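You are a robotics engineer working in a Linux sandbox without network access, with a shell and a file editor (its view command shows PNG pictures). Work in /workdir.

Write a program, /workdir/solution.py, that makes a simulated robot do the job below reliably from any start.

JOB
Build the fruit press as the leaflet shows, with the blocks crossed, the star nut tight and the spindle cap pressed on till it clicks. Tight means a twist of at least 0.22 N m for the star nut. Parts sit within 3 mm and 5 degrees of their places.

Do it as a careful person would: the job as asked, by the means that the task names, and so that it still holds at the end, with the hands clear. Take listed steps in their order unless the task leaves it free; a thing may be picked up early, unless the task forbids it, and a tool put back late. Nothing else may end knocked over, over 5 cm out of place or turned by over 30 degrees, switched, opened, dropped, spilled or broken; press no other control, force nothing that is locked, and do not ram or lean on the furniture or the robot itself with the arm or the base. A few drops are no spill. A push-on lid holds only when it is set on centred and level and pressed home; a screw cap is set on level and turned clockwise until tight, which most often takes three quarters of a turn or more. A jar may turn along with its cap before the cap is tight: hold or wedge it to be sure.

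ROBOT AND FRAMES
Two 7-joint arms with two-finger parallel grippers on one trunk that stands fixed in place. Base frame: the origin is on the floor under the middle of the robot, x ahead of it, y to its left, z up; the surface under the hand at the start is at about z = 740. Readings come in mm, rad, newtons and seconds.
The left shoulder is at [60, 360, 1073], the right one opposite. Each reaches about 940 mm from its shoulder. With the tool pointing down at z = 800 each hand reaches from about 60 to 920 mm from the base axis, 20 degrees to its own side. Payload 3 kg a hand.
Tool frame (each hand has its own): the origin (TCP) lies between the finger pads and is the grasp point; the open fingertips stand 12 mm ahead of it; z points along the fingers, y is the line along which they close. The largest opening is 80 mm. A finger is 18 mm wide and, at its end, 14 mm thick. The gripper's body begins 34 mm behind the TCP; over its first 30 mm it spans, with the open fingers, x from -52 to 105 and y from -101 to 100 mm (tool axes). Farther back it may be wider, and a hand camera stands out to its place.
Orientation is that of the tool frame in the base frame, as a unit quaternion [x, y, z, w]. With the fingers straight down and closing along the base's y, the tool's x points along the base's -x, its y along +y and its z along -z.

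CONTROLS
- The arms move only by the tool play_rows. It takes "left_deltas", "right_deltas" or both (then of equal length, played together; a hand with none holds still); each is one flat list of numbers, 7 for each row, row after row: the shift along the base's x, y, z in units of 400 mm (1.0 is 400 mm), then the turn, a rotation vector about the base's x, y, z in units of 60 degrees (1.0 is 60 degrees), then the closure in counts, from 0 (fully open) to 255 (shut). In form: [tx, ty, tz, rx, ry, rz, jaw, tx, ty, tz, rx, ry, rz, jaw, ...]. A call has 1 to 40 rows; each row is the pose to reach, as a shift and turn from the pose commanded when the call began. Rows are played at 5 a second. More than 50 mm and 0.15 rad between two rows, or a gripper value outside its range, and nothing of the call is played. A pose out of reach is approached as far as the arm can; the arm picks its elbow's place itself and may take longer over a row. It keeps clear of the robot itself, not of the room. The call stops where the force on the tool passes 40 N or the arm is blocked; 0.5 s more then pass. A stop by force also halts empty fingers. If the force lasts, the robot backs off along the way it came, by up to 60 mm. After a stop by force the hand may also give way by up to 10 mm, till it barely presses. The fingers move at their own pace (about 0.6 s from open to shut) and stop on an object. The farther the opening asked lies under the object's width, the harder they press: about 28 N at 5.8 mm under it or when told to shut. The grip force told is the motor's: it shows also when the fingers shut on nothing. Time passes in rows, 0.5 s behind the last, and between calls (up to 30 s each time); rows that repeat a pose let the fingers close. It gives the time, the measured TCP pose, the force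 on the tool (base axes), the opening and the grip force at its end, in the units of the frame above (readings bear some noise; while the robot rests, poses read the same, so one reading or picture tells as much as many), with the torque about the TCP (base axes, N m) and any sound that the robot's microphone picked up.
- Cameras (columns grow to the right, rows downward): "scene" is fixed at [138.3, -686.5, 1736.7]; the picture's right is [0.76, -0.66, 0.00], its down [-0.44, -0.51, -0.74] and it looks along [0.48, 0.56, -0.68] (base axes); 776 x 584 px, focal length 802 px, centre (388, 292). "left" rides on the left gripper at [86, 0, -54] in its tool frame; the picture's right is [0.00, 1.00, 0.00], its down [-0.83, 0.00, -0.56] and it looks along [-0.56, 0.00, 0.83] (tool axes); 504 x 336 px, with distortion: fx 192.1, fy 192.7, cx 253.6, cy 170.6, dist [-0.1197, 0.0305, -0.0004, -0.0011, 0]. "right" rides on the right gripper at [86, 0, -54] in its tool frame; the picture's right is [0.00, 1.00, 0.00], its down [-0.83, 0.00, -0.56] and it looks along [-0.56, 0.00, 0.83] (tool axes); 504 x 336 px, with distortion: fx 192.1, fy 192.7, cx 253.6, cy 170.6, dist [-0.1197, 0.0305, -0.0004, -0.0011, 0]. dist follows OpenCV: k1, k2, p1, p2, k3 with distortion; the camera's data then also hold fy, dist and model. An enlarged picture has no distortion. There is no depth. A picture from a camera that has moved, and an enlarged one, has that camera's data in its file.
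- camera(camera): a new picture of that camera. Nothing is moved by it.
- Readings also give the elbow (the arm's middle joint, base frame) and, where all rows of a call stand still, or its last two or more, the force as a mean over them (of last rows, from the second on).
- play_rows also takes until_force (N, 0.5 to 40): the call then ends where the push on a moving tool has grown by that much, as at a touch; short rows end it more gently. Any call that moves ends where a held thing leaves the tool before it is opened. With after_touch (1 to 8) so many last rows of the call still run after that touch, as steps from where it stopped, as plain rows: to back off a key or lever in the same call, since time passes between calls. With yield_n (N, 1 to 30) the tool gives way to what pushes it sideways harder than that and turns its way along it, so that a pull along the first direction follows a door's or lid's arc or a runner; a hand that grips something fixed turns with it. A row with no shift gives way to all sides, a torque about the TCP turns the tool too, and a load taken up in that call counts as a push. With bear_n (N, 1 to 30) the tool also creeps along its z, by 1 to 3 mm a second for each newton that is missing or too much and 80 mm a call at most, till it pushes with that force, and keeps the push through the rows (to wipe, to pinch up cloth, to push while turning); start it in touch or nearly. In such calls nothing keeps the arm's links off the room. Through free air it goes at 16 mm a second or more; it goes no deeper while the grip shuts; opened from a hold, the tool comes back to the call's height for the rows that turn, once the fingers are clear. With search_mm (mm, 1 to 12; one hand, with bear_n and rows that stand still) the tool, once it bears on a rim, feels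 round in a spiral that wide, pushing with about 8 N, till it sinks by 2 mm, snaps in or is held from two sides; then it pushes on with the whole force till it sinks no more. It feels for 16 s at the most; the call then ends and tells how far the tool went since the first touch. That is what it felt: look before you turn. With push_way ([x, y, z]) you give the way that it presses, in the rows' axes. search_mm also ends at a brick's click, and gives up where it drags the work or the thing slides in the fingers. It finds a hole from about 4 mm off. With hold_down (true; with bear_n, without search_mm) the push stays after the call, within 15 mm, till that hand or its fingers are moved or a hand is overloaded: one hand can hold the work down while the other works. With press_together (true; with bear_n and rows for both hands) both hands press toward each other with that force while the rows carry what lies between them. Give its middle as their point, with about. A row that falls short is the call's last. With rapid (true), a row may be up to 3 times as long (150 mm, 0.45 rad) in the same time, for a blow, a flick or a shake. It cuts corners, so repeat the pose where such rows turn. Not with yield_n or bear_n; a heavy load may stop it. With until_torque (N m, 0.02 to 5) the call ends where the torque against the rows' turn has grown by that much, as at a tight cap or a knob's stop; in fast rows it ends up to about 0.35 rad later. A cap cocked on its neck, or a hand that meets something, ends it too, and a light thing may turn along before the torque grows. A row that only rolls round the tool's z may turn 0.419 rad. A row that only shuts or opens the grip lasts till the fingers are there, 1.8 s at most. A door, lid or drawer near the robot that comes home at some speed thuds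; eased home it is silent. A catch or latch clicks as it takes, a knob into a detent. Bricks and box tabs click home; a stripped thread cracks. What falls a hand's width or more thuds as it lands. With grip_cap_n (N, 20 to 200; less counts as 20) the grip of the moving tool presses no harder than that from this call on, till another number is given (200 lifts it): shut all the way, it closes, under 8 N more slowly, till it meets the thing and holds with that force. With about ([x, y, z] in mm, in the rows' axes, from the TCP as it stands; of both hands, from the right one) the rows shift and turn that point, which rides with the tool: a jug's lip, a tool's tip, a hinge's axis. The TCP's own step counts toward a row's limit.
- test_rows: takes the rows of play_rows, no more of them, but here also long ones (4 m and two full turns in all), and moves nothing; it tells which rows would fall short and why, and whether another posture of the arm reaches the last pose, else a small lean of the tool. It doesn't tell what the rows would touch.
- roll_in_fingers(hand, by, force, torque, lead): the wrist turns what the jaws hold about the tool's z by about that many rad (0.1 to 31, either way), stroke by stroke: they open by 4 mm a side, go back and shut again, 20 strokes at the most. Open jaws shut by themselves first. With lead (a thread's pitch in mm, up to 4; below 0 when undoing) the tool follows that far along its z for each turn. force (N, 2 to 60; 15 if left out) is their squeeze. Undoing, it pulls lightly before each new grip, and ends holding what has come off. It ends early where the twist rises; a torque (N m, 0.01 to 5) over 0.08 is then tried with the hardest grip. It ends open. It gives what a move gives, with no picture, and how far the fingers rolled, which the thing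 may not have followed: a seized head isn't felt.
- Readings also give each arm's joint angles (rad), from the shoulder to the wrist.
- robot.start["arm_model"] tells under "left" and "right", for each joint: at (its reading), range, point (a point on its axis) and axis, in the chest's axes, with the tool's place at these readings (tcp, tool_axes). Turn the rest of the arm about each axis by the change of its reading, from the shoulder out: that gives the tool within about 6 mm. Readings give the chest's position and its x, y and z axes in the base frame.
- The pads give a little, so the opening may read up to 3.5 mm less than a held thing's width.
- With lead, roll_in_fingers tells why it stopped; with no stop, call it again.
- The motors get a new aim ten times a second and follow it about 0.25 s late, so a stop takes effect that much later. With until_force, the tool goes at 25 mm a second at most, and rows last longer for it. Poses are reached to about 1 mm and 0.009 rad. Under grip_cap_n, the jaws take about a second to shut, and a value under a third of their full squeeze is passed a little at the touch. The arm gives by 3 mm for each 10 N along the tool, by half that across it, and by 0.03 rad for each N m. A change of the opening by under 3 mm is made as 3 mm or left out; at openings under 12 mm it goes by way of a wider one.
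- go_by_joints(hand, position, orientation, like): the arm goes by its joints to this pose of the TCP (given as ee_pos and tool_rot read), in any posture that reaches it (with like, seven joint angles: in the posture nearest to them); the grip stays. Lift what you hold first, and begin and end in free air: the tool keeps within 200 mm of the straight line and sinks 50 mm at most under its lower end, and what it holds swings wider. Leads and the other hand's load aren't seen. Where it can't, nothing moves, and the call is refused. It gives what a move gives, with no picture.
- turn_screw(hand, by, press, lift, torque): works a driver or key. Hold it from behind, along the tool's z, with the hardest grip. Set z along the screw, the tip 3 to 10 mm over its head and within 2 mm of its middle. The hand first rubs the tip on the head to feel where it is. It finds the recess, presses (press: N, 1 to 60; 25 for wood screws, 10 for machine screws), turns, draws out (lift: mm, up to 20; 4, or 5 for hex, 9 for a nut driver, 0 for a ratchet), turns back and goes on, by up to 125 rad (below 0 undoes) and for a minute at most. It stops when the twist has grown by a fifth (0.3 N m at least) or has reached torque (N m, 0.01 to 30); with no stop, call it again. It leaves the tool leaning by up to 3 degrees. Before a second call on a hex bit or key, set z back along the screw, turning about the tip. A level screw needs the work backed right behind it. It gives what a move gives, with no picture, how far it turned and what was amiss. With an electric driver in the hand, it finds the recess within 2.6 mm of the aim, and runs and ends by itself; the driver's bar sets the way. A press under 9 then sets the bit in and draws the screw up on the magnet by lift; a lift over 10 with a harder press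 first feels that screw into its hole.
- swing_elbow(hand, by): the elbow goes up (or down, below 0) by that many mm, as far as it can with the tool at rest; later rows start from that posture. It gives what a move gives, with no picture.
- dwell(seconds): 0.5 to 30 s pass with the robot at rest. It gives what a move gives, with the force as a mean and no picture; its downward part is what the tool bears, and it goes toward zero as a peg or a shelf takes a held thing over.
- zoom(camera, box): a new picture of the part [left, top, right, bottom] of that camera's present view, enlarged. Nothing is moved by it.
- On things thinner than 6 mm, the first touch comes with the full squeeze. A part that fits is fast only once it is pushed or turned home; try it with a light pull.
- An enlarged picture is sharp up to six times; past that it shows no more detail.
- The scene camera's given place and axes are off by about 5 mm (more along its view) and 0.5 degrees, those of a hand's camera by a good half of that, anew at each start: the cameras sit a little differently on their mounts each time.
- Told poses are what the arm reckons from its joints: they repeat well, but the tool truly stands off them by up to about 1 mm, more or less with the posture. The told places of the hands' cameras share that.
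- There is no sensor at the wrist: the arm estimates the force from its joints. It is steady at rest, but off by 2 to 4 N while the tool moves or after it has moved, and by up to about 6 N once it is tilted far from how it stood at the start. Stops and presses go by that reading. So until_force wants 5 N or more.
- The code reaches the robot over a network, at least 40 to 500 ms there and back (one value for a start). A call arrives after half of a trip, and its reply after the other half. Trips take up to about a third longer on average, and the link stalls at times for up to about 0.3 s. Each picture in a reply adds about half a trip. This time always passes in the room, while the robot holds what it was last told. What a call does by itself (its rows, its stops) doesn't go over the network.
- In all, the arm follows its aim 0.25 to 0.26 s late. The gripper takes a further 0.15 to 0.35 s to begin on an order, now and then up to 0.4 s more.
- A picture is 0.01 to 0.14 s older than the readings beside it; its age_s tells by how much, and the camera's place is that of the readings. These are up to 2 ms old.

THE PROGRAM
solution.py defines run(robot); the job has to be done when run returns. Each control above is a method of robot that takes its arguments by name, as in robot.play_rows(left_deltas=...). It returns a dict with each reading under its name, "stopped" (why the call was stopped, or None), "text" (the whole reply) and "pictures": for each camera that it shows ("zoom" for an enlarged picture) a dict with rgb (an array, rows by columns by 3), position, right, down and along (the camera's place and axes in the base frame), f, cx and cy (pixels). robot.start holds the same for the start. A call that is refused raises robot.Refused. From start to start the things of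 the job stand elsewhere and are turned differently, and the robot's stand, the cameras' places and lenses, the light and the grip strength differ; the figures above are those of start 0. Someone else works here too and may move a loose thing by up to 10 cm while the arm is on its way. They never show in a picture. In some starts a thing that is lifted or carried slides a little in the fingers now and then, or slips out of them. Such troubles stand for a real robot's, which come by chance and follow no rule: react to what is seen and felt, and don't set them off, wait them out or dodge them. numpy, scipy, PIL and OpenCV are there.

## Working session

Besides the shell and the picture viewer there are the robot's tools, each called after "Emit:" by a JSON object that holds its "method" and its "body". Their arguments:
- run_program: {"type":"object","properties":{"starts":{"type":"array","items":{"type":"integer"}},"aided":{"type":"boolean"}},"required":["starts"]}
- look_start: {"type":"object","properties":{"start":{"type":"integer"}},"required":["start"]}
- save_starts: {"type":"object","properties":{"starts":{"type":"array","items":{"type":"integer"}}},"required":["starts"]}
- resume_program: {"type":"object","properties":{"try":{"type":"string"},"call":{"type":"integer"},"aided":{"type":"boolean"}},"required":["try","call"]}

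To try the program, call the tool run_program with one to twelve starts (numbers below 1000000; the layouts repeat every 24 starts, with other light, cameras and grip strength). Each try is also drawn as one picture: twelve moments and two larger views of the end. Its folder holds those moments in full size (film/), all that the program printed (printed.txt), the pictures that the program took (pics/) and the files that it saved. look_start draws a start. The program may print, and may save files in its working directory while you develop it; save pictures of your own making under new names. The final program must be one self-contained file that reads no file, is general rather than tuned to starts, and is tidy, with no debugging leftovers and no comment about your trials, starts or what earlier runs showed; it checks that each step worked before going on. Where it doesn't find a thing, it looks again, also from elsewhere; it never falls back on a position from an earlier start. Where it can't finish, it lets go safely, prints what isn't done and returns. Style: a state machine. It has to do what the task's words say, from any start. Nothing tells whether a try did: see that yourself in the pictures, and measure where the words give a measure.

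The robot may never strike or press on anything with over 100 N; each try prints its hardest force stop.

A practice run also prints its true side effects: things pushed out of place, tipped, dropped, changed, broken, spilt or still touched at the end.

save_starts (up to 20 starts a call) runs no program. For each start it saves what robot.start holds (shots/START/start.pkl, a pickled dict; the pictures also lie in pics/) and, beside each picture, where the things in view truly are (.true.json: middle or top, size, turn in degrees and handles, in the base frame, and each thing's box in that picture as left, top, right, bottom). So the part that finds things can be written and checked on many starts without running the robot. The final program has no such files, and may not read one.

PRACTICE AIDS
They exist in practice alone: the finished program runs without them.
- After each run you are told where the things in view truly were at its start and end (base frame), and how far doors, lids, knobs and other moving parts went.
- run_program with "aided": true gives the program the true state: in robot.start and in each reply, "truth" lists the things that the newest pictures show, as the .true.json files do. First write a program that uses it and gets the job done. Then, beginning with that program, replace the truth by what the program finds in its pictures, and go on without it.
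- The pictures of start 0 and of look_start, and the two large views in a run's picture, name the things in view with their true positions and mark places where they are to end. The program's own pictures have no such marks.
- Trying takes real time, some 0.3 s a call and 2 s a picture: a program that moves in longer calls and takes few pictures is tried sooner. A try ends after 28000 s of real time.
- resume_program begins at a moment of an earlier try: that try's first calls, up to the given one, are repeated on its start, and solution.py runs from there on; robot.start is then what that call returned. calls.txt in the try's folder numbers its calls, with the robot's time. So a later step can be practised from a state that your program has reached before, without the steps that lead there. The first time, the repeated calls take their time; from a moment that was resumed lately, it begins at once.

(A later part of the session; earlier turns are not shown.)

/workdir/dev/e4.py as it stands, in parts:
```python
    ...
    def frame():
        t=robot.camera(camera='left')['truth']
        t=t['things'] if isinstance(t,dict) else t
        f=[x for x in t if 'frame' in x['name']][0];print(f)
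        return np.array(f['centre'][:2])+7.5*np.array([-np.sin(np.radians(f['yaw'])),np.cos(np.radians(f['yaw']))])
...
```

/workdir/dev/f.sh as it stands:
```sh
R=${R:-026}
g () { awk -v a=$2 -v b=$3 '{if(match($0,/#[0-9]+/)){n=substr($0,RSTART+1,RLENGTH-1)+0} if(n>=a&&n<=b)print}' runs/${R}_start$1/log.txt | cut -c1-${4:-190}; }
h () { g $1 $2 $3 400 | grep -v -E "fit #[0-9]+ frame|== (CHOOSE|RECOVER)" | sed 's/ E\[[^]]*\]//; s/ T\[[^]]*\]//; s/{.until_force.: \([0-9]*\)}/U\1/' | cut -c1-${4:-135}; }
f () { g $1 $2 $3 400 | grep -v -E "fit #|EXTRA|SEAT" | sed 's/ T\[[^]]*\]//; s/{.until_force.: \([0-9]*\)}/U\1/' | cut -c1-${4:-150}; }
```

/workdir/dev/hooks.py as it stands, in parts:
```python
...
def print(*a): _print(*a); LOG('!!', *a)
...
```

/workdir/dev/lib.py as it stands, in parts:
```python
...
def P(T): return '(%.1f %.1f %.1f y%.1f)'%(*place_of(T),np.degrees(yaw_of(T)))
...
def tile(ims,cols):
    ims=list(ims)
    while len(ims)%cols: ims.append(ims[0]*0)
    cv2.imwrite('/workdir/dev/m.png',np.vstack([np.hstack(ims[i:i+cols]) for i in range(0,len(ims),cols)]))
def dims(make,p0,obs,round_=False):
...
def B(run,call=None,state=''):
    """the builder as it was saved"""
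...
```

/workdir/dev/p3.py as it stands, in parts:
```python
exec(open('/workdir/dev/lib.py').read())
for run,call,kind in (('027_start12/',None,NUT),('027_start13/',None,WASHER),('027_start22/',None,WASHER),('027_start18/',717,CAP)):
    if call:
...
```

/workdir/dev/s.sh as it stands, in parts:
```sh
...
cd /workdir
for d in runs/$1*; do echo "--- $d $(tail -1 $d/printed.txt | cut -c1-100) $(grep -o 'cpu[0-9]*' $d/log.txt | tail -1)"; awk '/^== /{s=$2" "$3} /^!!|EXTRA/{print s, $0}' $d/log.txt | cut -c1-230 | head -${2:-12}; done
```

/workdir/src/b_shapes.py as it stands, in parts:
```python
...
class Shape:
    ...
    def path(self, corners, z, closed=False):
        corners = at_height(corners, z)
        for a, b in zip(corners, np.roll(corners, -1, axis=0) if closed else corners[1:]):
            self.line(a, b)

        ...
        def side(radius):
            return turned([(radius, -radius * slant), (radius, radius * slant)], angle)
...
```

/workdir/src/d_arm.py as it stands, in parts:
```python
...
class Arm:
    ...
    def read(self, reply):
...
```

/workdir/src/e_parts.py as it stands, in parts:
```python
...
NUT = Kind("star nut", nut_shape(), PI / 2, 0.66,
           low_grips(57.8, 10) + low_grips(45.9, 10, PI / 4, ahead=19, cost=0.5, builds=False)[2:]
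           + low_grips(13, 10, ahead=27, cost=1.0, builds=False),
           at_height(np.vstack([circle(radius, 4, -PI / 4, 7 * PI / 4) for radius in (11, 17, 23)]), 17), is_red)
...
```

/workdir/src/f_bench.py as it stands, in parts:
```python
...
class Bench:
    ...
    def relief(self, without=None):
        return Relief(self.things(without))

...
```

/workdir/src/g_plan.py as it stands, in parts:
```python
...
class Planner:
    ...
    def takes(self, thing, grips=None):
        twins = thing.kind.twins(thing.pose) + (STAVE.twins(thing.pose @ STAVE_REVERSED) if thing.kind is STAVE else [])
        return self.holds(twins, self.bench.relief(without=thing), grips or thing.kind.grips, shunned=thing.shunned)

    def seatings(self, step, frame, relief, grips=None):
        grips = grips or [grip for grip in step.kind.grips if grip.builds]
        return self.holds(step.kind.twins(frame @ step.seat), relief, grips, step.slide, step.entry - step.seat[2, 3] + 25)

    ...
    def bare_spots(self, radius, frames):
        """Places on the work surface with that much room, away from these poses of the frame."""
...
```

```bash
cd /workdir; export OMP_NUM_THREADS=1 OPENBLAS_NUM_THREADS=1; cat > dev/p4.py <<'E'
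exec(open('/workdir/dev/lib.py').read())
fs=sorted(glob.glob('/workdir/runs/027_start12/st/*_choose.pkl'))
for f in fs[-7:-5]+fs[-2:-1]:
    b=B('027_start12/',int(os.path.basename(f)[:4]),'choose');bench=b.bench;pl=b.planner
    th=[t for t in bench.loose if t.kind is NUT]
    if not th: continue
    th=th[0];print(f[-20:],P(th.pose))
    tk=pl.takes(th);print([(NUT.grips.index(h.grip),h.arm.side[0],round(h.cost,1)) for h in tk])
    se=pl.seatings(NUT_STEP,bench.frame.pose,bench.relief());print([(NUT.grips.index(h.grip),h.arm.side[0],round(h.cost,1)) for h in se])
    print(np.array(pl.bare_spots(29,[bench.frame.pose])).round().tolist(),bench.front)
cv2.imwrite('/workdir/dev/m.png',cv2.resize(np.clip(bench.room*4,0,255).astype(np.uint8)[::-1,::-1],None,fx=2,fy=2))
E
python dev/p4.py 2>&1 | cut -c1-270
```

```text
2/st/0526_choose.pkl (535.9 184.9 742.0 y33.6)
[(5, 'r', np.float64(0.0)), (5, 'l', np.float64(0.0)), (6, 'r', np.float64(0.0)), (7, 'r', np.float64(0.0)), (10, 'l', np.float64(0.0)), (10, 'r', np.float64(0.0)), (11, 'l', np.float64(0.0)), (11, 'r', np.float64(0.0)), (12, 'l', np.float64(0.0)), (9, 'l', np.float64(0
[(2, 'l', np.float64(0.0)), (2, 'r', np.float64(0.0)), (3, 'l', np.float64(0.0)), (3, 'r', np.float64(0.0)), (1, 'l', np.float64(0.0)), (4, 'l', np.float64(0.0)), (4, 'r', np.float64(0.0)), (1, 'r', np.float64(0.0))]
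[[580.0, 420.0, 742.0], [600.0, 420.0, 742.0], [620.0, 420.0, 742.0]] 542.4165014856894
2/st/0550_choose.pkl (535.9 184.9 742.0 y33.6)
[(5, 'r', np.float64(0.0)), (5, 'l', np.float64(0.0)), (6, 'r', np.float64(0.0)), (7, 'r', np.float64(0.0)), (10, 'l', np.float64(0.0)), (10, 'r', np.float64(0.0)), (11, 'l', np.float64(0.0)), (11, 'r', np.float64(0.0)), (12, 'l', np.float64(0.0)), (9, 'l', np.float64(0
[(2, 'l', np.float64(0.0)), (2, 'r', np.float64(0.0)), (3, 'l', np.float64(0.0)), (3, 'r', np.float64(0.0)), (1, 'l', np.float64(0.0)), (4, 'l', np.float64(0.0)), (4, 'r', np.float64(0.0)), (1, 'r', np.float64(0.0))]
[] 542.4165014856894
2/st/0608_choose.pkl (536.9 186.8 742.0 y31.6)
[(5, 'r', np.float64(0.0)), (5, 'l', np.float64(0.0)), (6, 'r', np.float64(0.0)), (7, 'r', np.float64(0.0)), (10, 'l', np.float64(0.0)), (10, 'r', np.float64(0.0)), (11, 'l', np.float64(0.0)), (11, 'r', np.float64(0.0)), (12, 'l', np.float64(0.0)), (9, 'l', np.float64(0
[(2, 'l', np.float64(0.0)), (2, 'r', np.float64(0.0)), (3, 'l', np.float64(0.0)), (3, 'r', np.float64(0.0)), (1, 'l', np.float64(0.0)), (4, 'l', np.float64(0.0)), (4, 'r', np.float64(0.0)), (1, 'r', np.float64(0.0))]
[] 542.4165014856894
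```

View /workdir/dev/m.png

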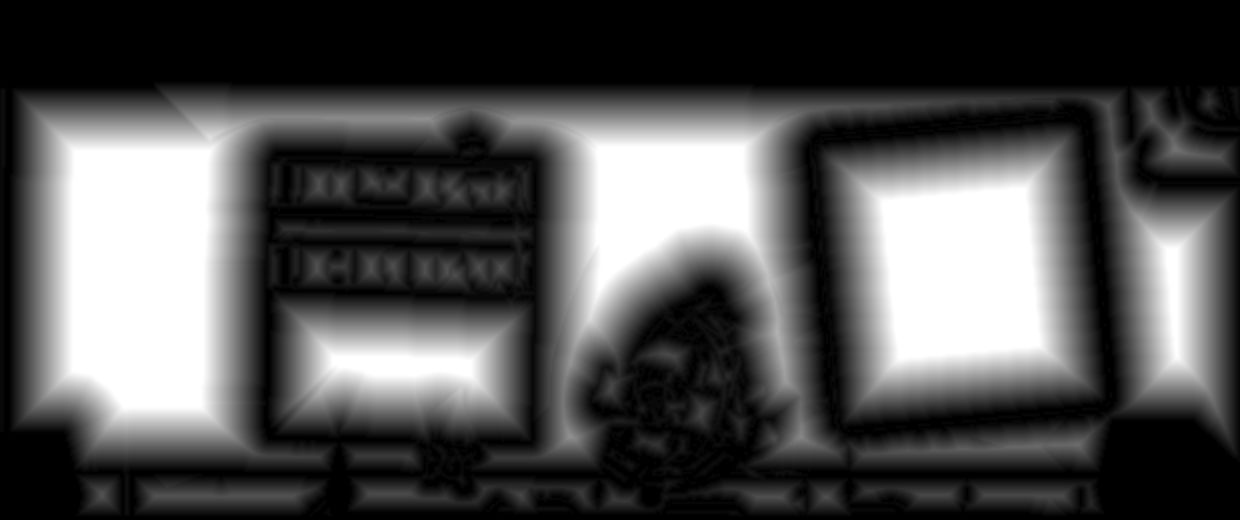

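```bash
cd /workdir; R=027; . dev/f.sh; grep -E "^== |^!!" runs/027_start23/log.txt | grep -v -E "CHOOSE|RECOVER|VERIFY|INSERT"| sed 's/cpu[0-9]*//g' | cut -c1-150 | sed -n '16,34p'; for s in 12 13 14 16 17 18 19 20 21 22 23; do echo "$s: $(grep -E '^!! (SLID|GAUGED)' runs/027_start$s/log.txt | cut -c4-70 | tr '\n' ';')"; done
```

```text
!! GAUGED (0.8 0.0 -0.2|0.1 -0.5 -0.1) step None
== SET_DOWN #154 t344 
== PICK #164 t364  half plate right grip 0 (660.4 -339.4 742.5|-0.0 0.0 -150.3) -> (0.0 -0.0 63.5|-0.0 0.0 0.0) cost 2.1
== PICK #192 t422  stave left grip 0 (741.8 194.9 750.0|0.0 -0.0 179.8) -> (-17.5 -53.9 59.5|-0.0 0.0 -18.0) cost 0.8
== PICK #214 t459  stave left grip 0 (816.8 194.7 750.0|0.0 -0.0 179.8) -> (45.8 33.3 59.5|-0.0 -0.0 -54.0) cost 0.8
== PICK #238 t499  stave left grip 0 (742.0 244.9 750.0|0.0 -0.0 179.8) -> (-45.8 -33.3 59.5|0.0 -0.0 -54.0) cost 0.8
== PICK #260 t536  stave left grip 0 (817.0 244.7 750.0|0.0 -0.0 179.8) -> (17.5 -53.9 59.5|0.0 0.0 18.0) cost 0.8
== PICK #282 t575  stave left grip 0 (742.1 294.9 750.0|0.0 -0.0 179.8) -> (56.7 0.0 59.5|-0.0 -0.0 -90.0) cost 0.8
!! pick: the fingers met something over the stave
== PICK #291 t592  stave left grip 0 (817.1 294.7 750.0|0.0 -0.0 179.8) -> (56.7 0.0 59.5|-0.0 -0.0 -90.0) cost 0.8
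!! pick: the fingers met something over the stave
== PICK #298 t603  stave left grip 0 (742.3 344.9 750.0|0.0 -0.0 179.8) -> (56.7 0.0 59.5|-0.0 -0.0 -90.0) cost 0.8
== PICK #319 t638  stave left grip 0 (817.3 344.7 750.0|0.0 -0.0 179.8) -> (-56.7 -0.0 59.5|-0.0 -0.0 -90.0) cost 0.9
== PICK #346 t683  stave left grip 0 (817.4 394.7 750.0|0.0 -0.0 179.8) -> (45.8 -33.3 59.5|-0.0 0.0 -126.0) cost 0.9
== PICK #374 t729  stave left grip 0 (742.4 394.9 750.0|0.0 -0.0 179.8) -> (17.5 53.9 59.5|-0.0 0.0 162.0) cost 0.9
!! SLID? 392 stave 7.6 7.6
== GAUGE #392 t760 
!! GAUGED (0.0 -0.0 0.0|0.0 -0.0 -0.0) step 5
== EXAMINE #420 t815 
12: SLID? 460 block 29.1 29.4;GAUGED (-0.4 0.0 1.1|0.0 -3.2 -0.0) step 13;
13: 
14: SLID? 477 block 29.4 29.4;GAUGED (-0.1 0.1 1.0|-0.2 -4.3 0.2) step 13;SLID? 511 block 29.4 29.4;GAUGED (0.0 0.0 0.0|0.0 -0.0 -0.0) step 14;SLID? 520 block 29.4 29.4;GAUGED (0.0 0.3 1.6|-0.2 -4.7 0.3) step 14;
16: 
17: SLID? 562 star nut 57.8 57.8;GAUGED (3.9 -0.1 -1.4|-0.2 -12.1 -0.1) step 16;
18: SLID? 318 stave 7.5 7.5;GAUGED (0.0 0.0 0.0|0.0 -0.0 -0.0) step 11;
19: SLID? 124 drain plate 23.6 23.8;GAUGED (-3.8 0.2 5.1|-0.0 -1.1 -0.0) step 0;SLID? 161 half plate 21.0 21.4;GAUGED (-1.9 0.6 6.6|0.7 0.2 0.0) step 2;SLID? 172 half plate 20.8 21.0;GAUGED (-0.2 0.3 3.6|0.1 -0.9 -0.1) step 2;
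20: SLID? 181 stave 7.6 7.6;GAUGED (0.0 0.0 -0.0|0.0 0.0 -0.0) step 4;SLID? 339 stave 7.6 7.6;GAUGED (0.0 -0.0 -0.0|-0.0 0.0 -0.0) step 12;SLID? 348 stave 7.6 7.6;GAUGED (0.0 -0.0 -0.0|-0.0 0.0 -0.0) step 12;
21: SLID? 398 stave 7.4 7.4;GAUGED (0.0 -0.0 0.0|0.0 0.0 0.0) step 9;
22: SLID? 283 stave 7.3 7.3;GAUGED (0.0 0.0 -0.0|-0.0 -0.0 0.0) step 8;
23: SLID? 134 half plate 21.8 21.4;GAUGED (-0.7 0.4 0.1|0.2 0.9 -0.1) step None;SLID? 147 half plate 21.8 21.4;GAUGED (0.8 0.0 -0.2|0.1 -0.5 -0.1) step None;SLID? 392 stave 7.6 7.6;GAUGED (0.0 -0.0 0.0|0.0 -0.0 -0.0) step 5;
```

```bash
cd /workdir; wc -l src/*; cat src/a_geometry.py src/b_shapes.py
```

```text
  107 src/a_geometry.py
  281 src/b_shapes.py
  275 src/c_vision.py
  214 src/d_arm.py
  178 src/e_parts.py
  170 src/f_bench.py
  217 src/g_plan.py
  507 src/h_builder.py
 1949 total
"""Builds the fruit press of the leaflet with two arms and their hand cameras.

Lengths are mm, angles rad unless a name says degrees; a pose is a 4 x 4 matrix in the base frame.
"""
from dataclasses import dataclass, field
from enum import Enum, auto

import cv2
import numpy as np
from scipy.optimize import least_squares
from scipy.spatial import KDTree
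from scipy.spatial.transform import Rotation

PI = np.pi
rad = np.radians
norm = np.linalg.norm
inv = np.linalg.inv


# ---------------------------------------------------------------------------------------------
# Poses

def pose(position=(0, 0, 0), rotvec=(0, 0, 0)):
    result = np.eye(4)
    result[:3, :3] = Rotation.from_rotvec(rotvec).as_matrix()
    result[:3, 3] = position
    return result


def shift(x=0.0, y=0.0, z=0.0):
    return pose((x, y, z))


def upright(position, yaw=0.0):
    return pose(position, (0, 0, yaw))


def hand_pose(position, yaw=0.0, lean=0.0):
    """Fingers down. At yaw 0 the camera is on the robot's side; a lean over 0 raises the camera."""
    return upright(position, yaw) @ pose(rotvec=(0, PI + lean, 0))


def apply(transform, points):
    return np.asarray(points, float) @ transform[:3, :3].T + transform[:3, 3]


def stepped(transform, axes, step):
    """The pose after a shift and a turn, given in those axes."""
    return axes @ pose(step[:3], step[3:]) @ inv(axes) @ transform


def place_of(transform):
    return transform[..., :3, 3]


def yaw_of(transform):
    """Heading of a pose, taken from its y axis, which stays level when a hand leans."""
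    return np.arctan2(-transform[0, 1], transform[1, 1])


def rotvec_of(transform):
    return Rotation.from_matrix(transform[:3, :3]).as_rotvec()


def wrap(angle, period=2 * PI):
    return (angle + period / 2) % period - period / 2


def apart(a, b):
    """Distance and angle between two poses."""
    return norm(place_of(a) - place_of(b)), norm(rotvec_of(inv(a) @ b))


def unit(vector):
    return vector / norm(vector, axis=-1, keepdims=True)


def turned(corners, angle):
    c, s = np.cos(angle), np.sin(angle)
    return np.asarray(corners, float) @ [[c, s], [-s, c]]


def rectangle(x0, x1, y0, y1):
    return np.array([(x0, y0), (x1, y0), (x1, y1), (x0, y1)], float)


def octagon(x, y, cut):
    """A rectangle round the origin with its corners cut off."""
    quarter = np.array([(x, y - cut), (x - cut, y)])
    return np.vstack([quarter, quarter[::-1] * (-1, 1), -quarter, quarter[::-1] * (1, -1)])


def outward(corners):
    """The normals of a convex polygon's sides."""
    normals = unit(turned(np.roll(corners, -1, axis=0) - corners, PI / 2))
    return normals * np.sign((corners[0] - corners.mean(0)) @ normals[0])


def circle(radius, count, start=0.0, end=2 * PI):
    angles = start + (np.arange(count) + 0.5) / count * (end - start)
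    return radius * np.c_[np.cos(angles), np.sin(angles)]


def at_height(corners, z):
    return np.c_[corners, np.full(len(corners), z)]


# ---------------------------------------------------------------------------------------------
# Shapes: each part in its own axes, z up from its foot

class Shape:
    """The edges by which a thing is known in a picture, and the convex pieces that it fills."""

    def __init__(self, gap=3.0):
        self.gap = gap
        self.points, self.tangents = np.empty((0, 3)), np.empty((0, 3))
        self.soft = []          # which points lie on edges so round that they only show in outline
        self.barrels = []       # radius, foot and top of upright cylinders, known by their outline
        self.pieces = []        # corners, foot and top of prisms
        self.planes = []        # the same as normals and offsets

    def add(self, points, tangents):
        self.points = np.vstack([self.points, points])
        self.tangents = np.vstack([self.tangents, np.broadcast_to(tangents, np.shape(points))])

    def line(self, a, b, gap=None):
        step = np.subtract(b, a)
        count = max(1, round(norm(step) / (gap or self.gap)))
        self.add(a + np.outer(np.arange(1, count + 1) / (count + 1), step), unit(step))

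    def path(self, corners, z, closed=False):
        corners = at_height(corners, z)
        for a, b in zip(corners, np.roll(corners, -1, axis=0) if closed else corners[1:]):
            self.line(a, b)

    def arc(self, radius, z, start=0.0, end=2 * PI, centre=(0, 0)):
        ways = circle(1.0, max(2, round(radius * (end - start) / self.gap)), start, end)
        self.add(at_height(centre + radius * ways, z), at_height(turned(ways, PI / 2), 0))

    def fill(self, corners, foot, top, bevel=0.0):
        corners = np.asarray(corners, float)
        normals = outward(corners)
        offsets = (normals * corners).sum(1)
        faces = [(at_height(normals, 0), offsets), ([(0, 0, 1), (0, 0, -1)], [top, -foot])]
        if bevel:
            faces += [(at_height(normals, way) / np.sqrt(2), (offsets - bevel + way * z) / np.sqrt(2))
                      for way, z in ((1, top), (-1, foot))]
        self.pieces.append((corners, foot, top))
        self.planes.append(tuple(np.concatenate(half) for half in zip(*faces)))

    def fill_ring(self, inner, outer, foot, top, count=16, start=0.0, end=2 * PI):
        step = (end - start) / count
        for angle in start + step * np.arange(count):
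            a, b = turned((1, 0), angle), turned((1, 0), angle + step)
            near = inner / np.cos(step / 2)
            self.fill([near * a, outer * a, outer * b, near * b], foot, top)

    def prism(self, corners, foot, top):
        for z in (foot, top):
            self.path(corners, z, closed=True)
        for corner in corners:
            self.line((*corner, foot), (*corner, top))
        self.fill(corners, foot, top)

    def rounded_prism(self, corners, foot, top, bevel):
        first = len(self.points)
        normals = outward(corners)
        mitres = normals + np.roll(normals, 1, axis=0)
        inset = corners - 2 * bevel * mitres / np.square(mitres).sum(1, keepdims=True)
        for z, loop in ((foot, inset), (foot + bevel, corners), (top - bevel, corners), (top, inset)):
            self.path(loop, z, closed=True)
        for corner in corners:
            self.line((*corner, foot + bevel), (*corner, top - bevel), gap=3.0)
        self.fill(corners, foot, top, bevel)
        self.soft += range(first, len(self.points))

    def tube(self, inner, outer, foot, top):
        for z in (foot, top):
            self.arc(outer, z)
        self.arc(inner, top)
        self.barrels.append((outer, foot, top))
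        self.fill_ring(inner, outer, foot, top)

    def edges(self, eye):
        """Points and tangents of the edges and outlines that an eye at this place sees."""
        points, tangents = [self.points], [self.tangents]
        for radius, foot, top in self.barrels:
            heights = np.linspace(foot, top, round((top - foot) / self.gap) + 3)[1:-1]
            if norm(eye[:2]) > 1.5 * radius:
                for sense in (-1, 1):
                    spot = turned(radius * unit(eye[:2]), sense * np.arccos(radius / norm(eye[:2])))
                    points.append(np.c_[np.tile(spot, (len(heights), 1)), heights])
                    tangents.append(np.tile((0.0, 0.0, 1.0), (len(heights), 1)))
        points, tangents = np.vstack(points), np.vstack(tangents)
        hidden = self.hides(points, eye)
        hidden[self.soft] |= self.hides(points[self.soft], 2 * points[self.soft] - eye)
        return points[~hidden], tangents[~hidden]

    def hides(self, points, eye, margin=-0.25):
        """Which points lie behind or inside this shape, grown by the margin."""
        hidden = np.zeros(len(points), bool)
        for normals, offsets in self.planes:
            room, rate = offsets + margin - points @ normals.T, (eye - points) @ normals.T
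            share = room / np.where(abs(rate) < 1e-9, 1e-9, rate)
            enter = np.where(rate < 0, share, 0.0).max(1)
            hidden |= np.maximum(enter, 0.0) < np.minimum(np.where(rate >= 0, share, 1.0).min(1), 1.0)
        return hidden

    def skin(self, gap=6.0):
        """Points all over the pieces."""
        points = []
        for corners, foot, top in self.pieces:
            rim = np.vstack([np.linspace(a, b, int(norm(b - a) / gap) + 1, endpoint=False)
                             for a, b in zip(corners, np.roll(corners, -1, axis=0))])
            points += [at_height(rim, z) for z in np.linspace(foot, top, int((top - foot) / gap) + 2)]
        return np.vstack(points)

    @property
    def bounds(self):
        """The eight corners of the box round the shape."""
        corners = np.vstack([at_height(corners, z) for corners, *heights in self.pieces for z in heights])
        return np.array(np.meshgrid(*np.c_[corners.min(0), corners.max(0)])).reshape(3, -1).T


FLOOR, RING_TOP, SPINDLE_TOP = 59.5, 113.5, 186.3
LOWER_RING_TOP, SLOT_RADIUS, PAN_RADIUS, FOOT_RADIUS = 69.3, 56.67, 80.75, 85.0
FEET = np.array([turned((FOOT_RADIUS, 0), rad(angle)) for angle in (90, 210, 330)])
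SPOUT = np.array([(0, -reach, 55) for reach in (90, 95, 100, 105)])


def frame_shape():
    """The frame; its spout points along -y."""
    shape, slant = Shape(gap=4.0), np.tan(PI / 10)
    inner, near, far, outer, half = 49.83, 52.17, 61.16, 63.45, 14.6
    for angle in np.arange(10) * PI / 5:
        def side(radius):
            return turned([(radius, -radius * slant), (radius, radius * slant)], angle)
        slot = turned(rectangle(near, far, -half, half), angle)
        shape.path(slot, RING_TOP, closed=True)
        shape.path(side(inner), RING_TOP)
        shape.path(side(outer), RING_TOP)
        for foot, top in ((RING_TOP - 10, RING_TOP), (FLOOR, LOWER_RING_TOP)):
            shape.fill([*side(inner), *side(near)[::-1]], foot, top)
            shape.fill([*side(far), *side(outer)[::-1]], foot, top)
            shape.fill([slot[3], slot[2], *turned(slot[[1, 0]], PI / 5)], foot, top)
    for angle in -PI / 2 + np.arange(5) * 2 * PI / 5:
        shape.fill(turned(rectangle(62, 67.9, -3.9, 3.9), angle), FLOOR, RING_TOP)
    shape.arc(PAN_RADIUS, 75)
    shape.fill(circle(PAN_RADIUS, 20), 50, FLOOR)
    shape.fill(rectangle(-6, 6, -110, -75), 40, 60)
    for foot in FEET:
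        shape.fill(foot + circle(11, 8), 0, 20)
    shape.fill(circle(6.9, 12), FLOOR, SPINDLE_TOP - 1.5)
    shape.barrels.append((7.05, SPINDLE_TOP - 40, SPINDLE_TOP - 3))
    shape.gap = 2.0
    shape.arc(5.5, SPINDLE_TOP)
    return shape


def drain_shape():
    shape = Shape(gap=4.0)
    shape.arc(48, 4)
    shape.fill(circle(48, 24), 0, 4)
    shape.gap = 1.5
    shape.arc(12.9, 19)
    shape.arc(7.7, 19)
    shape.barrels.append((12.9, 4, 19))
    shape.fill_ring(7.7, 12.9, 4, 19)
    return shape


def half_plate_shape():
    """The origin is the middle of the notch; the post stands along +y."""
    shape, outer, notch, thick = Shape(), 47.9, 14.4, 11.9
    for z in (0, thick):
        shape.arc(outer, z, 0.04, PI - 0.04)
        shape.arc(notch, z, 0.12, PI - 0.12)
        for sense in (-1, 1):
            shape.path([(sense * notch, 1.5), (sense * outer, 1.5)], z)
    shape.fill_ring(notch, outer, 0, thick, 12, 0.04, PI - 0.04)
    shape.prism(rectangle(-10.9, 10.9, 16.2, 44.4), thick, 46)
    return shape


def stave_shape():
    shape = Shape(gap=1.0)
    shape.rounded_prism(octagon(14.05, 4.05, 1.5), 0, 80, 1.5)
    return shape


def block_shape():
    shape = Shape()
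    shape.prism(rectangle(-43, 43, -15, 15), 0, 18)
    shape.gap = 1.5
    shape.arc(7.8, 18)
    return shape


def washer_shape():
    shape = Shape(gap=1.5)
    shape.tube(7.8, 16.1, 0, 10)
    return shape


def nut_shape():
    shape = Shape(gap=1.5)
    shape.tube(7.4, 14.0, 0, 18)
    for angle in (0, PI / 2):
        shape.rounded_prism(turned(octagon(29.0, 6.5, 2.25), angle), 2.4, 17.4, 2.25)
    return shape


def cap_shape():
    shape = Shape(gap=1.5)
    for z in (0, 14):
        shape.arc(11.1, z)
    shape.arc(7.5, 0)
    shape.barrels.append((11.1, 0, 14))
    shape.fill(circle(11.1, 16), 0, 14)
    shape.fill(circle(6, 8), 14, 17)
    return shape


RACK_SLOTS = [shift(row, 50.0 * place) for row in (-37.5, 37.5) for place in range(-2, 3)]
RACK_SPOTS = np.array([(row, y, 20.0) for row in (-37.5, 37.5) for y in (-75, -25, 25, 75)])


def rack_shape(loaded=False):
    """The board and its two bars; the origin is under the middle of the ten staves."""
    shape = Shape(gap=8.0)
    board = rectangle(-204, 79, -129, 129)
    shape.path(board, 0, closed=True)
    shape.pieces.append((board, -10, 0))
    for row in (-37.5, 37.5):
        bar = rectangle(row - 23, row + 23, -126, 126)
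        shape.path(bar, 20, closed=True)
        shape.fill(bar, 0, 20)
    shape.gap = 4.0
    for slot in RACK_SLOTS if loaded else ():
        shape.prism(rectangle(-14, 14, -4, 4) + place_of(slot)[:2], 20, 80)
    return shape


def palm_shape():
    """The gripper's body from the side: its x and y are the tool's x and z."""
    shape = Shape()
    flank = np.array([(17, -34), (20, -48), (25, -85), (27, -108)])
    shape.fill([*flank, *(flank[::-1] * (-1, 1))], -101, 101)
    shape.fill(rectangle(-52, -20, -83, -46), -17, 17)
    return shape


def bracket_shape():
    """The hand camera on its bracket and the wrist, in the palm's axes."""
    shape = Shape()
    shape.fill([(75, -62), (96, -50), (110, -70), (90, -84)], -22, 22)
    shape.fill([(25, -93), (82, -70), (88, -84), (25, -108)], -15, 15)
    shape.fill(rectangle(-45, 45, -260, -110), -40, 40)
    return shape


def finger_shape():
    """A finger: its x leads away from the pad's face, its y is the tool's z."""
    shape = Shape()
    shape.fill([(0, 12), (14.5, 12), (26.5, -23), (26.5, -34), (0, -34)], -9.3, 9.3)
    return shape


FRAME, RACK, LOADED_RACK = frame_shape(), rack_shape(), rack_shape(loaded=True)
PALM, BRACKET, FINGER = palm_shape(), bracket_shape(), finger_shape()
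PALM_IN_TOOL = pose(rotvec=(PI / 2, 0, 0))
BODY_SKIN = apply(PALM_IN_TOOL, np.vstack([PALM.skin(), BRACKET.skin(10.0)]))
FINGER_SKIN = FINGER.skin(4.0)


def fingers_at(width):
    finger = shift(y=width / 2) @ pose(rotvec=np.full(3, 2 * PI / 3 / np.sqrt(3)))
    return finger, upright((0, 0, 0), PI) @ finger


def hand_screens(tool, width):
    return [(PALM, tool @ PALM_IN_TOOL), *((FINGER, tool @ finger) for finger in fingers_at(width))]


def hand_skin(width):
    return np.vstack([BODY_SKIN, *(apply(finger, FINGER_SKIN) for finger in fingers_at(width))])
```

```bash
cd /workdir; cat src/c_vision.py
```

```text
# ---------------------------------------------------------------------------------------------
# Vision

CAMERA_IN_TOOL = pose((86.2, 0, -53.9), (0, -rad(34.21), 0)) @ upright((0, 0, 0), PI / 2)


def edge_field(image, blur):
    """Edge directions as complex numbers of doubled angle, near 1 in size on any clear edge."""
    if blur > 1:
        image = cv2.GaussianBlur(image, (0, 0), 0.5 * blur)
    dx, dy = (cv2.Sobel(image, cv2.CV_32F, *order) * max(blur, 1) / 8 for order in ((1, 0), (0, 1)))
    xx, yy, xy = (dx * dx).sum(2), (dy * dy).sum(2), (dx * dy).sum(2)
    scale = cv2.dilate(xx + yy, np.ones((2 * round(blur) + 3,) * 2)) + 4 * np.median(xx + yy) + 4 * max(blur, 1) ** 2
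    return cv2.GaussianBlur(np.dstack([(yy - xx) / scale, -2 * xy / scale]), (0, 0), min(blur, 0.3 + 0.7 * blur))


def doubled(tangents):
    angles = 2 * np.arctan2(tangents[..., 1], tangents[..., 0])
    return np.stack([np.cos(angles), np.sin(angles)], axis=-1)


def sample(image, pixels, border=cv2.BORDER_CONSTANT, method=cv2.INTER_LINEAR):
    pixels = np.asarray(pixels, np.float32)
    return cv2.remap(image, pixels[..., 0], pixels[..., 1], method, borderMode=border)


def span(reach, step):
    return np.arange(-round(reach / step), round(reach / step) + 1) * step


def lattice(x=(0,), y=(0,), z=(0,), rx=(0,), ry=(0,), rz=(0,)):
    """All combinations of these shifts and turns."""
    return np.array(np.meshgrid(x, y, z, rx, ry, rz), float).reshape(6, -1).T


@dataclass
class Sighting:
    pose: np.ndarray
    score: float        # share of the edges in sight that the picture shows
    count: int = 0      # of the edge points in sight
    closure: float = 0.0    # the score of the side that shows least

    @property
    def evidence(self):
        return self.count * (self.score - 0.4)


class View:
    """An undistorted picture from a hand camera."""

    def __init__(self, picture, mount, width):
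        told = np.eye(4)
        told[:3] = np.stack([picture[key] for key in ("right", "down", "along", "position")], axis=1)
        self.told = pose(place_of(told), rotvec_of(told))
        self.picture, self.width = picture, width
        self.tool = self.told @ inv(CAMERA_IN_TOOL)
        self.camera = self.told @ mount
        self.focal, self.centre = picture["f"], np.array([picture["cx"], picture["cy"]]) - 0.5
        self.image = cv2.GaussianBlur(np.asarray(picture["rgb"], np.float32), (0, 0), 0.6)
        self.fields = {}
        self.grain = float(np.median(norm(np.diff(self.image, axis=1), axis=2)))
        self.screens = hand_screens(self.tool, width)

    def pixels(self, points):
        seen = apply(inv(self.camera), points)
        return seen[..., :2] / np.maximum(seen[..., 2:], 1.0) * self.focal + self.centre

    def holds(self, pixels, margin=3):
        return ((pixels > margin) & (pixels < np.array(self.image.shape[1::-1]) - 1 - margin)).all(-1)

    def scale_at(self, point):
        """Pixels to a mm."""
        return self.focal / max(apply(inv(self.camera), point)[2], 1.0)

    def sees(self, points, screens=(), margin=0.5):
        seen = self.holds(self.pixels(points))
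        for shape, where in (*self.screens, *screens):
            back = inv(where)
            seen[seen] = ~shape.hides(apply(back, points[seen]), apply(back, place_of(self.camera)), margin)
        return seen

    def at_level(self, where, height):
        """The pose moved along its line of sight to that height."""
        eye, spot = place_of(self.camera), place_of(where)
        return shift(*(spot - eye) * (height - spot[2]) / (spot[2] - eye[2])) @ where

    def colours(self, points):
        return sample(self.image, self.pixels(points)[None], cv2.BORDER_REPLICATE)[0]

    def edges_of(self, shape, where, screens):
        """The edge points in sight and their tangents, in the shape's axes."""
        points, tangents = shape.edges(apply(inv(where), place_of(self.camera)))
        seen = self.sees(apply(where, points), screens)
        return points[seen], tangents[seen]

    def ways(self, points, tangents, where):
        return unit(self.pixels(apply(where, points + 0.1 * tangents)) - self.pixels(apply(where, points)))

    def agreement(self, shape, guess, axes, steps, screens, blur):
        """How well the shape lies on edges when the guess is moved by each of the steps."""
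        points, tangents = self.edges_of(shape, guess, screens)
        scores = np.zeros(len(steps))
        if len(points) < 8:
            return scores
        few = np.linspace(0, len(points) - 1, min(len(points), 300)).astype(int)
        points, tangents = points[few], tangents[few]
        turns, groups = np.unique(steps[:, 3:], axis=0, return_inverse=True)
        for group, turn in enumerate(turns):
            chosen, swung = groups.ravel() == group, stepped(guess, axes, (0, 0, 0, *turn))
            moved = apply(swung, points) + (steps[chosen, :3] @ axes[:3, :3].T)[:, None]
            found = sample(self.directions(blur), self.pixels(moved))
            scores[chosen] = (found * doubled(self.ways(points, tangents, swung))).sum((1, 2))
        return scores

    def directions(self, blur):
        if blur not in self.fields:
            self.fields[blur] = edge_field(self.image, blur)
        return self.fields[blur]

    def nearest_edges(self, pixels, ways, reach):
        """For each pixel, how far across its way an edge lies, and how strong that is."""
        across = turned(ways, PI / 2)
        steps = np.arange(-reach - 1, reach + 1.01, 0.5)
        profile = np.mean([sample(self.image, pixels[:, None] + steps[:, None] * across[:, None] + along * ways[:, None],
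                                  cv2.BORDER_REPLICATE, cv2.INTER_CUBIC) for along in (-1.5, 0, 1.5)], axis=0)
        slope = norm(profile[:, 2:] - profile[:, :-2], axis=2)
        before, here, after, steps = slope[:, :-2], slope[:, 1:-1], slope[:, 2:], steps[2:-2]
        merit = np.minimum(here, 25) * np.exp(-(steps / reach) ** 2) * ((here >= before) & (here > after))
        best = np.arange(len(pixels)), merit.argmax(1)
        bend = np.minimum(before[best] - 2 * here[best] + after[best], -1e-6)
        offsets = steps[best[1]] + 0.25 * np.clip((before[best] - after[best]) / bend, -1, 1)
        return offsets, here[best] * (merit[best] > 0) * (here[best] > 1.5 + 1.5 * self.grain)






def sweep(views, shape, guess, axes, steps, screens=(), blur=1.0, count=1):
    """Of the guess moved by each step, the distinct poses that lie best on edges."""
    scores = sum(view.agreement(shape, guess, axes, steps, screens, blur) for view in views) - 1e-6 * norm(steps, axis=1)
    poses, outlines = [], []
    for step in steps[np.argsort(-scores)[:60 * count - 59]]:
        where = stepped(guess, axes, step)
        outline = np.vstack([view.pixels(apply(where, shape.points)) for view in views])
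        if len(poses) < count and all(norm(outline - other, axis=1).max() > 5 * blur for other in outlines):
            poses.append(where)
            outlines.append(outline)
    return poses


def fit(views, shape, start, axes, spread, screens=(), reaches=(3, 2, 2)):
    """The pose near the start whose edges lie on those of the pictures; spread says how freely it may move."""
    seen = [(view, points, tangents) for view in views
            for points, tangents in [view.edges_of(shape, start, screens)] if len(points) >= 8]
    if not seen:
        return Sighting(start, 0.0)

    def pixels_at(amounts):
        return [view.pixels(apply(stepped(start, axes, amounts), points)) for view, points, _ in seen]

    def misses(amounts):
        return ((np.vstack(pixels_at(amounts)) - np.vstack(pixels)) * across).sum(1) - offsets

    change = np.zeros(6)
    for reach in reaches:
        pixels = pixels_at(change)
        ways = [view.ways(points, tangents, stepped(start, axes, change)) for view, points, tangents in seen]
        across = turned(np.vstack(ways), PI / 2)
        offsets, strength = np.hstack([view.nearest_edges(at, way, reach) for (view, _, _), at, way in zip(seen, pixels, ways)])
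        slopes = np.stack([(misses(change + 1e-4 * way) - misses(change)) / 1e-4 for way in np.eye(6)], axis=1)
        for _ in range(4):
            miss = misses(change)
            weights = np.minimum(strength / 15, 1) / (1 + (miss / (0.25 * reach)) ** 2) / 0.7 ** 2
            change -= np.linalg.solve(slopes.T @ (slopes * weights[:, None]) + np.diag(np.power(spread, -2.0)),
                                      slopes.T @ (weights * miss) + change / np.square(spread))
    directions = np.vstack([sample(view.directions(1.0), at[None])[0] for (view, _, _), at in zip(seen, pixels_at(change))])
    shown = (abs(misses(change)) < 1.2) & (strength > 0) & ((directions * doubled(np.vstack(ways))).sum(1) > 0.05)
    facing = across * np.sign((np.vstack([at - at.mean(0) for at in pixels]) * across).sum(1, keepdims=True))
    sides = [facing @ way > 0.75 for way in circle(1.0, 12)]
    closure = min((shown[side].mean() for side in sides if side.sum() >= 6), default=0.0)
    return Sighting(stepped(start, axes, change), float(shown.mean()), len(shown), float(closure))


def search(views, shape, guess, axes, steps, spread, screens=(), count=3):
    """The best of the fits that begin at the guess itself and at the likeliest steps from it."""
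    starts = [guess, *sweep(views, shape, guess, axes, steps, screens, 1.5, count)]
    return max((fit(views, shape, start, axes, spread, screens) for start in starts), key=lambda found: found.evidence)


def locate(view, shape, guess, reach, rise=0.0, twist=0.0, screens=(), count=1):
    """Finds a thing that lies as guessed, within reach of the guess sideways, in height and in yaw."""
    middle = apply(guess, shape.points.mean(0))
    pixel, axes = 1 / view.scale_at(middle), shift(*middle)
    unmoved = fit([view], shape, guess, axes, (3, 3, max(rise, 1e-3), 1e-5, 1e-5, max(twist, 1e-5)), screens)
    if reach <= 1.5 * pixel:
        return unmoved
    step, size = max(reach / 10, pixel), norm((apply(guess, shape.points) - middle)[:, :2], axis=1).max()
    steps = lattice(span(reach, step), span(reach, step), span(rise, 2.5 * step), rz=span(twist, 1.5 * step / size))
    nearer = (2.5 * step if step > 1.5 * pixel else 0.0, min(rise, 6 * step), min(twist, 3 * step / size))
    found = [locate(view, shape, where, *nearer, screens)
             for where in sweep([view], shape, guess, axes, steps, screens, max(1.0, 0.5 * step / pixel), count)]
    return max([*found, unmoved], key=lambda sighting: sighting.score)


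def pinpoint(views, shape, guess, twist, screens):
    """The pose near the guess, tipped in any way, on which several views agree."""
    steps = lattice(span(4, 2), span(4, 2), span(18, 3), span(0.45, 0.09), span(0.45, 0.09), span(twist / 2, 0.1))
    spread, found = (3, 3, 3, 0.1, 0.1, 0.1), []
    for view in views:
        level = locate(view, shape, guess, 15, 0, twist, screens, 3).pose
        axes = pose(apply(level, shape.bounds.mean(0)), rotvec_of(view.camera))
        found.append(fit(views, shape, search(views, shape, level, axes, steps, spread, screens).pose, axes, spread, screens))
    return max(found, key=lambda sighting: sighting.evidence)


class Plan:
    """A raster over the work area: rows along x, columns along y."""

    def __init__(self, low, high, cell):
        self.low, self.cell = np.array(low, float), cell
        self.x, self.y = np.meshgrid(np.arange(low[0], high[0], cell), np.arange(low[1], high[1], cell), indexing="ij")

    def points(self, z):
        return np.dstack([self.x, self.y, np.full(self.x.shape, z)])

    def cells(self, points):
        index = np.round((np.asarray(points)[..., :2] - self.low) / self.cell).astype(int)
        index = np.clip(index, 0, np.subtract(self.x.shape, 1))
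        return index[..., 0], index[..., 1]


def sketch_of(shape, where):
    """Edge points and their tangents by height: level edges that show from above, and plumb ones of a slender thing."""
    points, tangents = shape.edges(apply(inv(where), (0, 0, 1e4)))
    points, tangents, bounds = apply(where, points), tangents @ where[:3, :3].T, apply(where, shape.bounds)
    heights = points[:, 2].round(1)
    shown = (heights > bounds[:, 2].min() + 3.5) & (abs(tangents[:, 2]) < 0.1)
    sketch = {z: (points[shown & level, :2], tangents[shown & level, :2]) for z in np.unique(heights[shown]) for level in [heights == z]}
    if np.ptp(bounds[:, 2]) > 2 * np.ptp(bounds[:, :2]):
        corners = np.unique(bounds[:, :2], axis=0)
        sketch.update({z: (np.repeat(corners, 8, axis=0), None) for z in np.arange(7.0, bounds[:, 2].max() - 5, 12)})
    return sketch


def proposals(view, sketch, period, support, count):
    """The likeliest poses of a thing that stands about at the support's height, in a view from above."""
    x, y = place_of(view.camera)[:2]
    plan = Plan((x - 220, y - 360), (x + 330, y + 360), 1.4)
    size = tuple(cv2.getOptimalDFTSize(n) for n in plan.x.shape)
    plumb, spectra = doubled(np.dstack([plan.y - y, plan.x - x])).astype(np.float32), {}
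    for z, (_, tangents) in sketch.items():
        pixels = view.pixels(plan.points(support + z))
        found = edge_field(sample(view.image, pixels, cv2.BORDER_REPLICATE), 0.8) * view.holds(pixels)[..., None]
        if tangents is None:
            found = np.dstack([(found * plumb).sum(2), np.zeros_like(found[..., 0])])
        spectra[z] = cv2.dft(np.pad(found, [(0, size[0] - found.shape[0]), (0, size[1] - found.shape[1]), (0, 0)]))
    radius = max(norm(points, axis=1).max() for points, _ in sketch.values())
    best, yaws = np.full(size, -1.0), np.zeros(size)
    for yaw in np.linspace(0, period, int(period * radius / 3.5) + 1, endpoint=False):
        product = 0
        for z, (points, tangents) in sketch.items():
            stencil = np.zeros((*size, 2), np.float32)
            index = np.round(turned(points, yaw) / plan.cell).astype(int) % size
            np.add.at(stencil, (index[:, 0], index[:, 1]), (1, 0) if tangents is None else doubled(turned(tangents, yaw)[:, ::-1]))
            product = product + cv2.mulSpectrums(spectra[z], cv2.dft(stencil), 0, conjB=True)
        score = cv2.idft(product, flags=cv2.DFT_SCALE)[..., 0] / sum(len(points) for points, _ in sketch.values())
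        yaws[score > best] = yaw
        best = np.maximum(best, score)
    best = best[:plan.x.shape[0], :plan.x.shape[1]]
    peaks = np.argwhere((best == cv2.dilate(best, np.ones((13, 13)))) & (best > 0.1))
    peaks = peaks[np.argsort(-best[tuple(peaks.T)])[:count]]
    return [upright((plan.x[i, j], plan.y[i, j], support), yaws[i, j]) for i, j in peaks]
```

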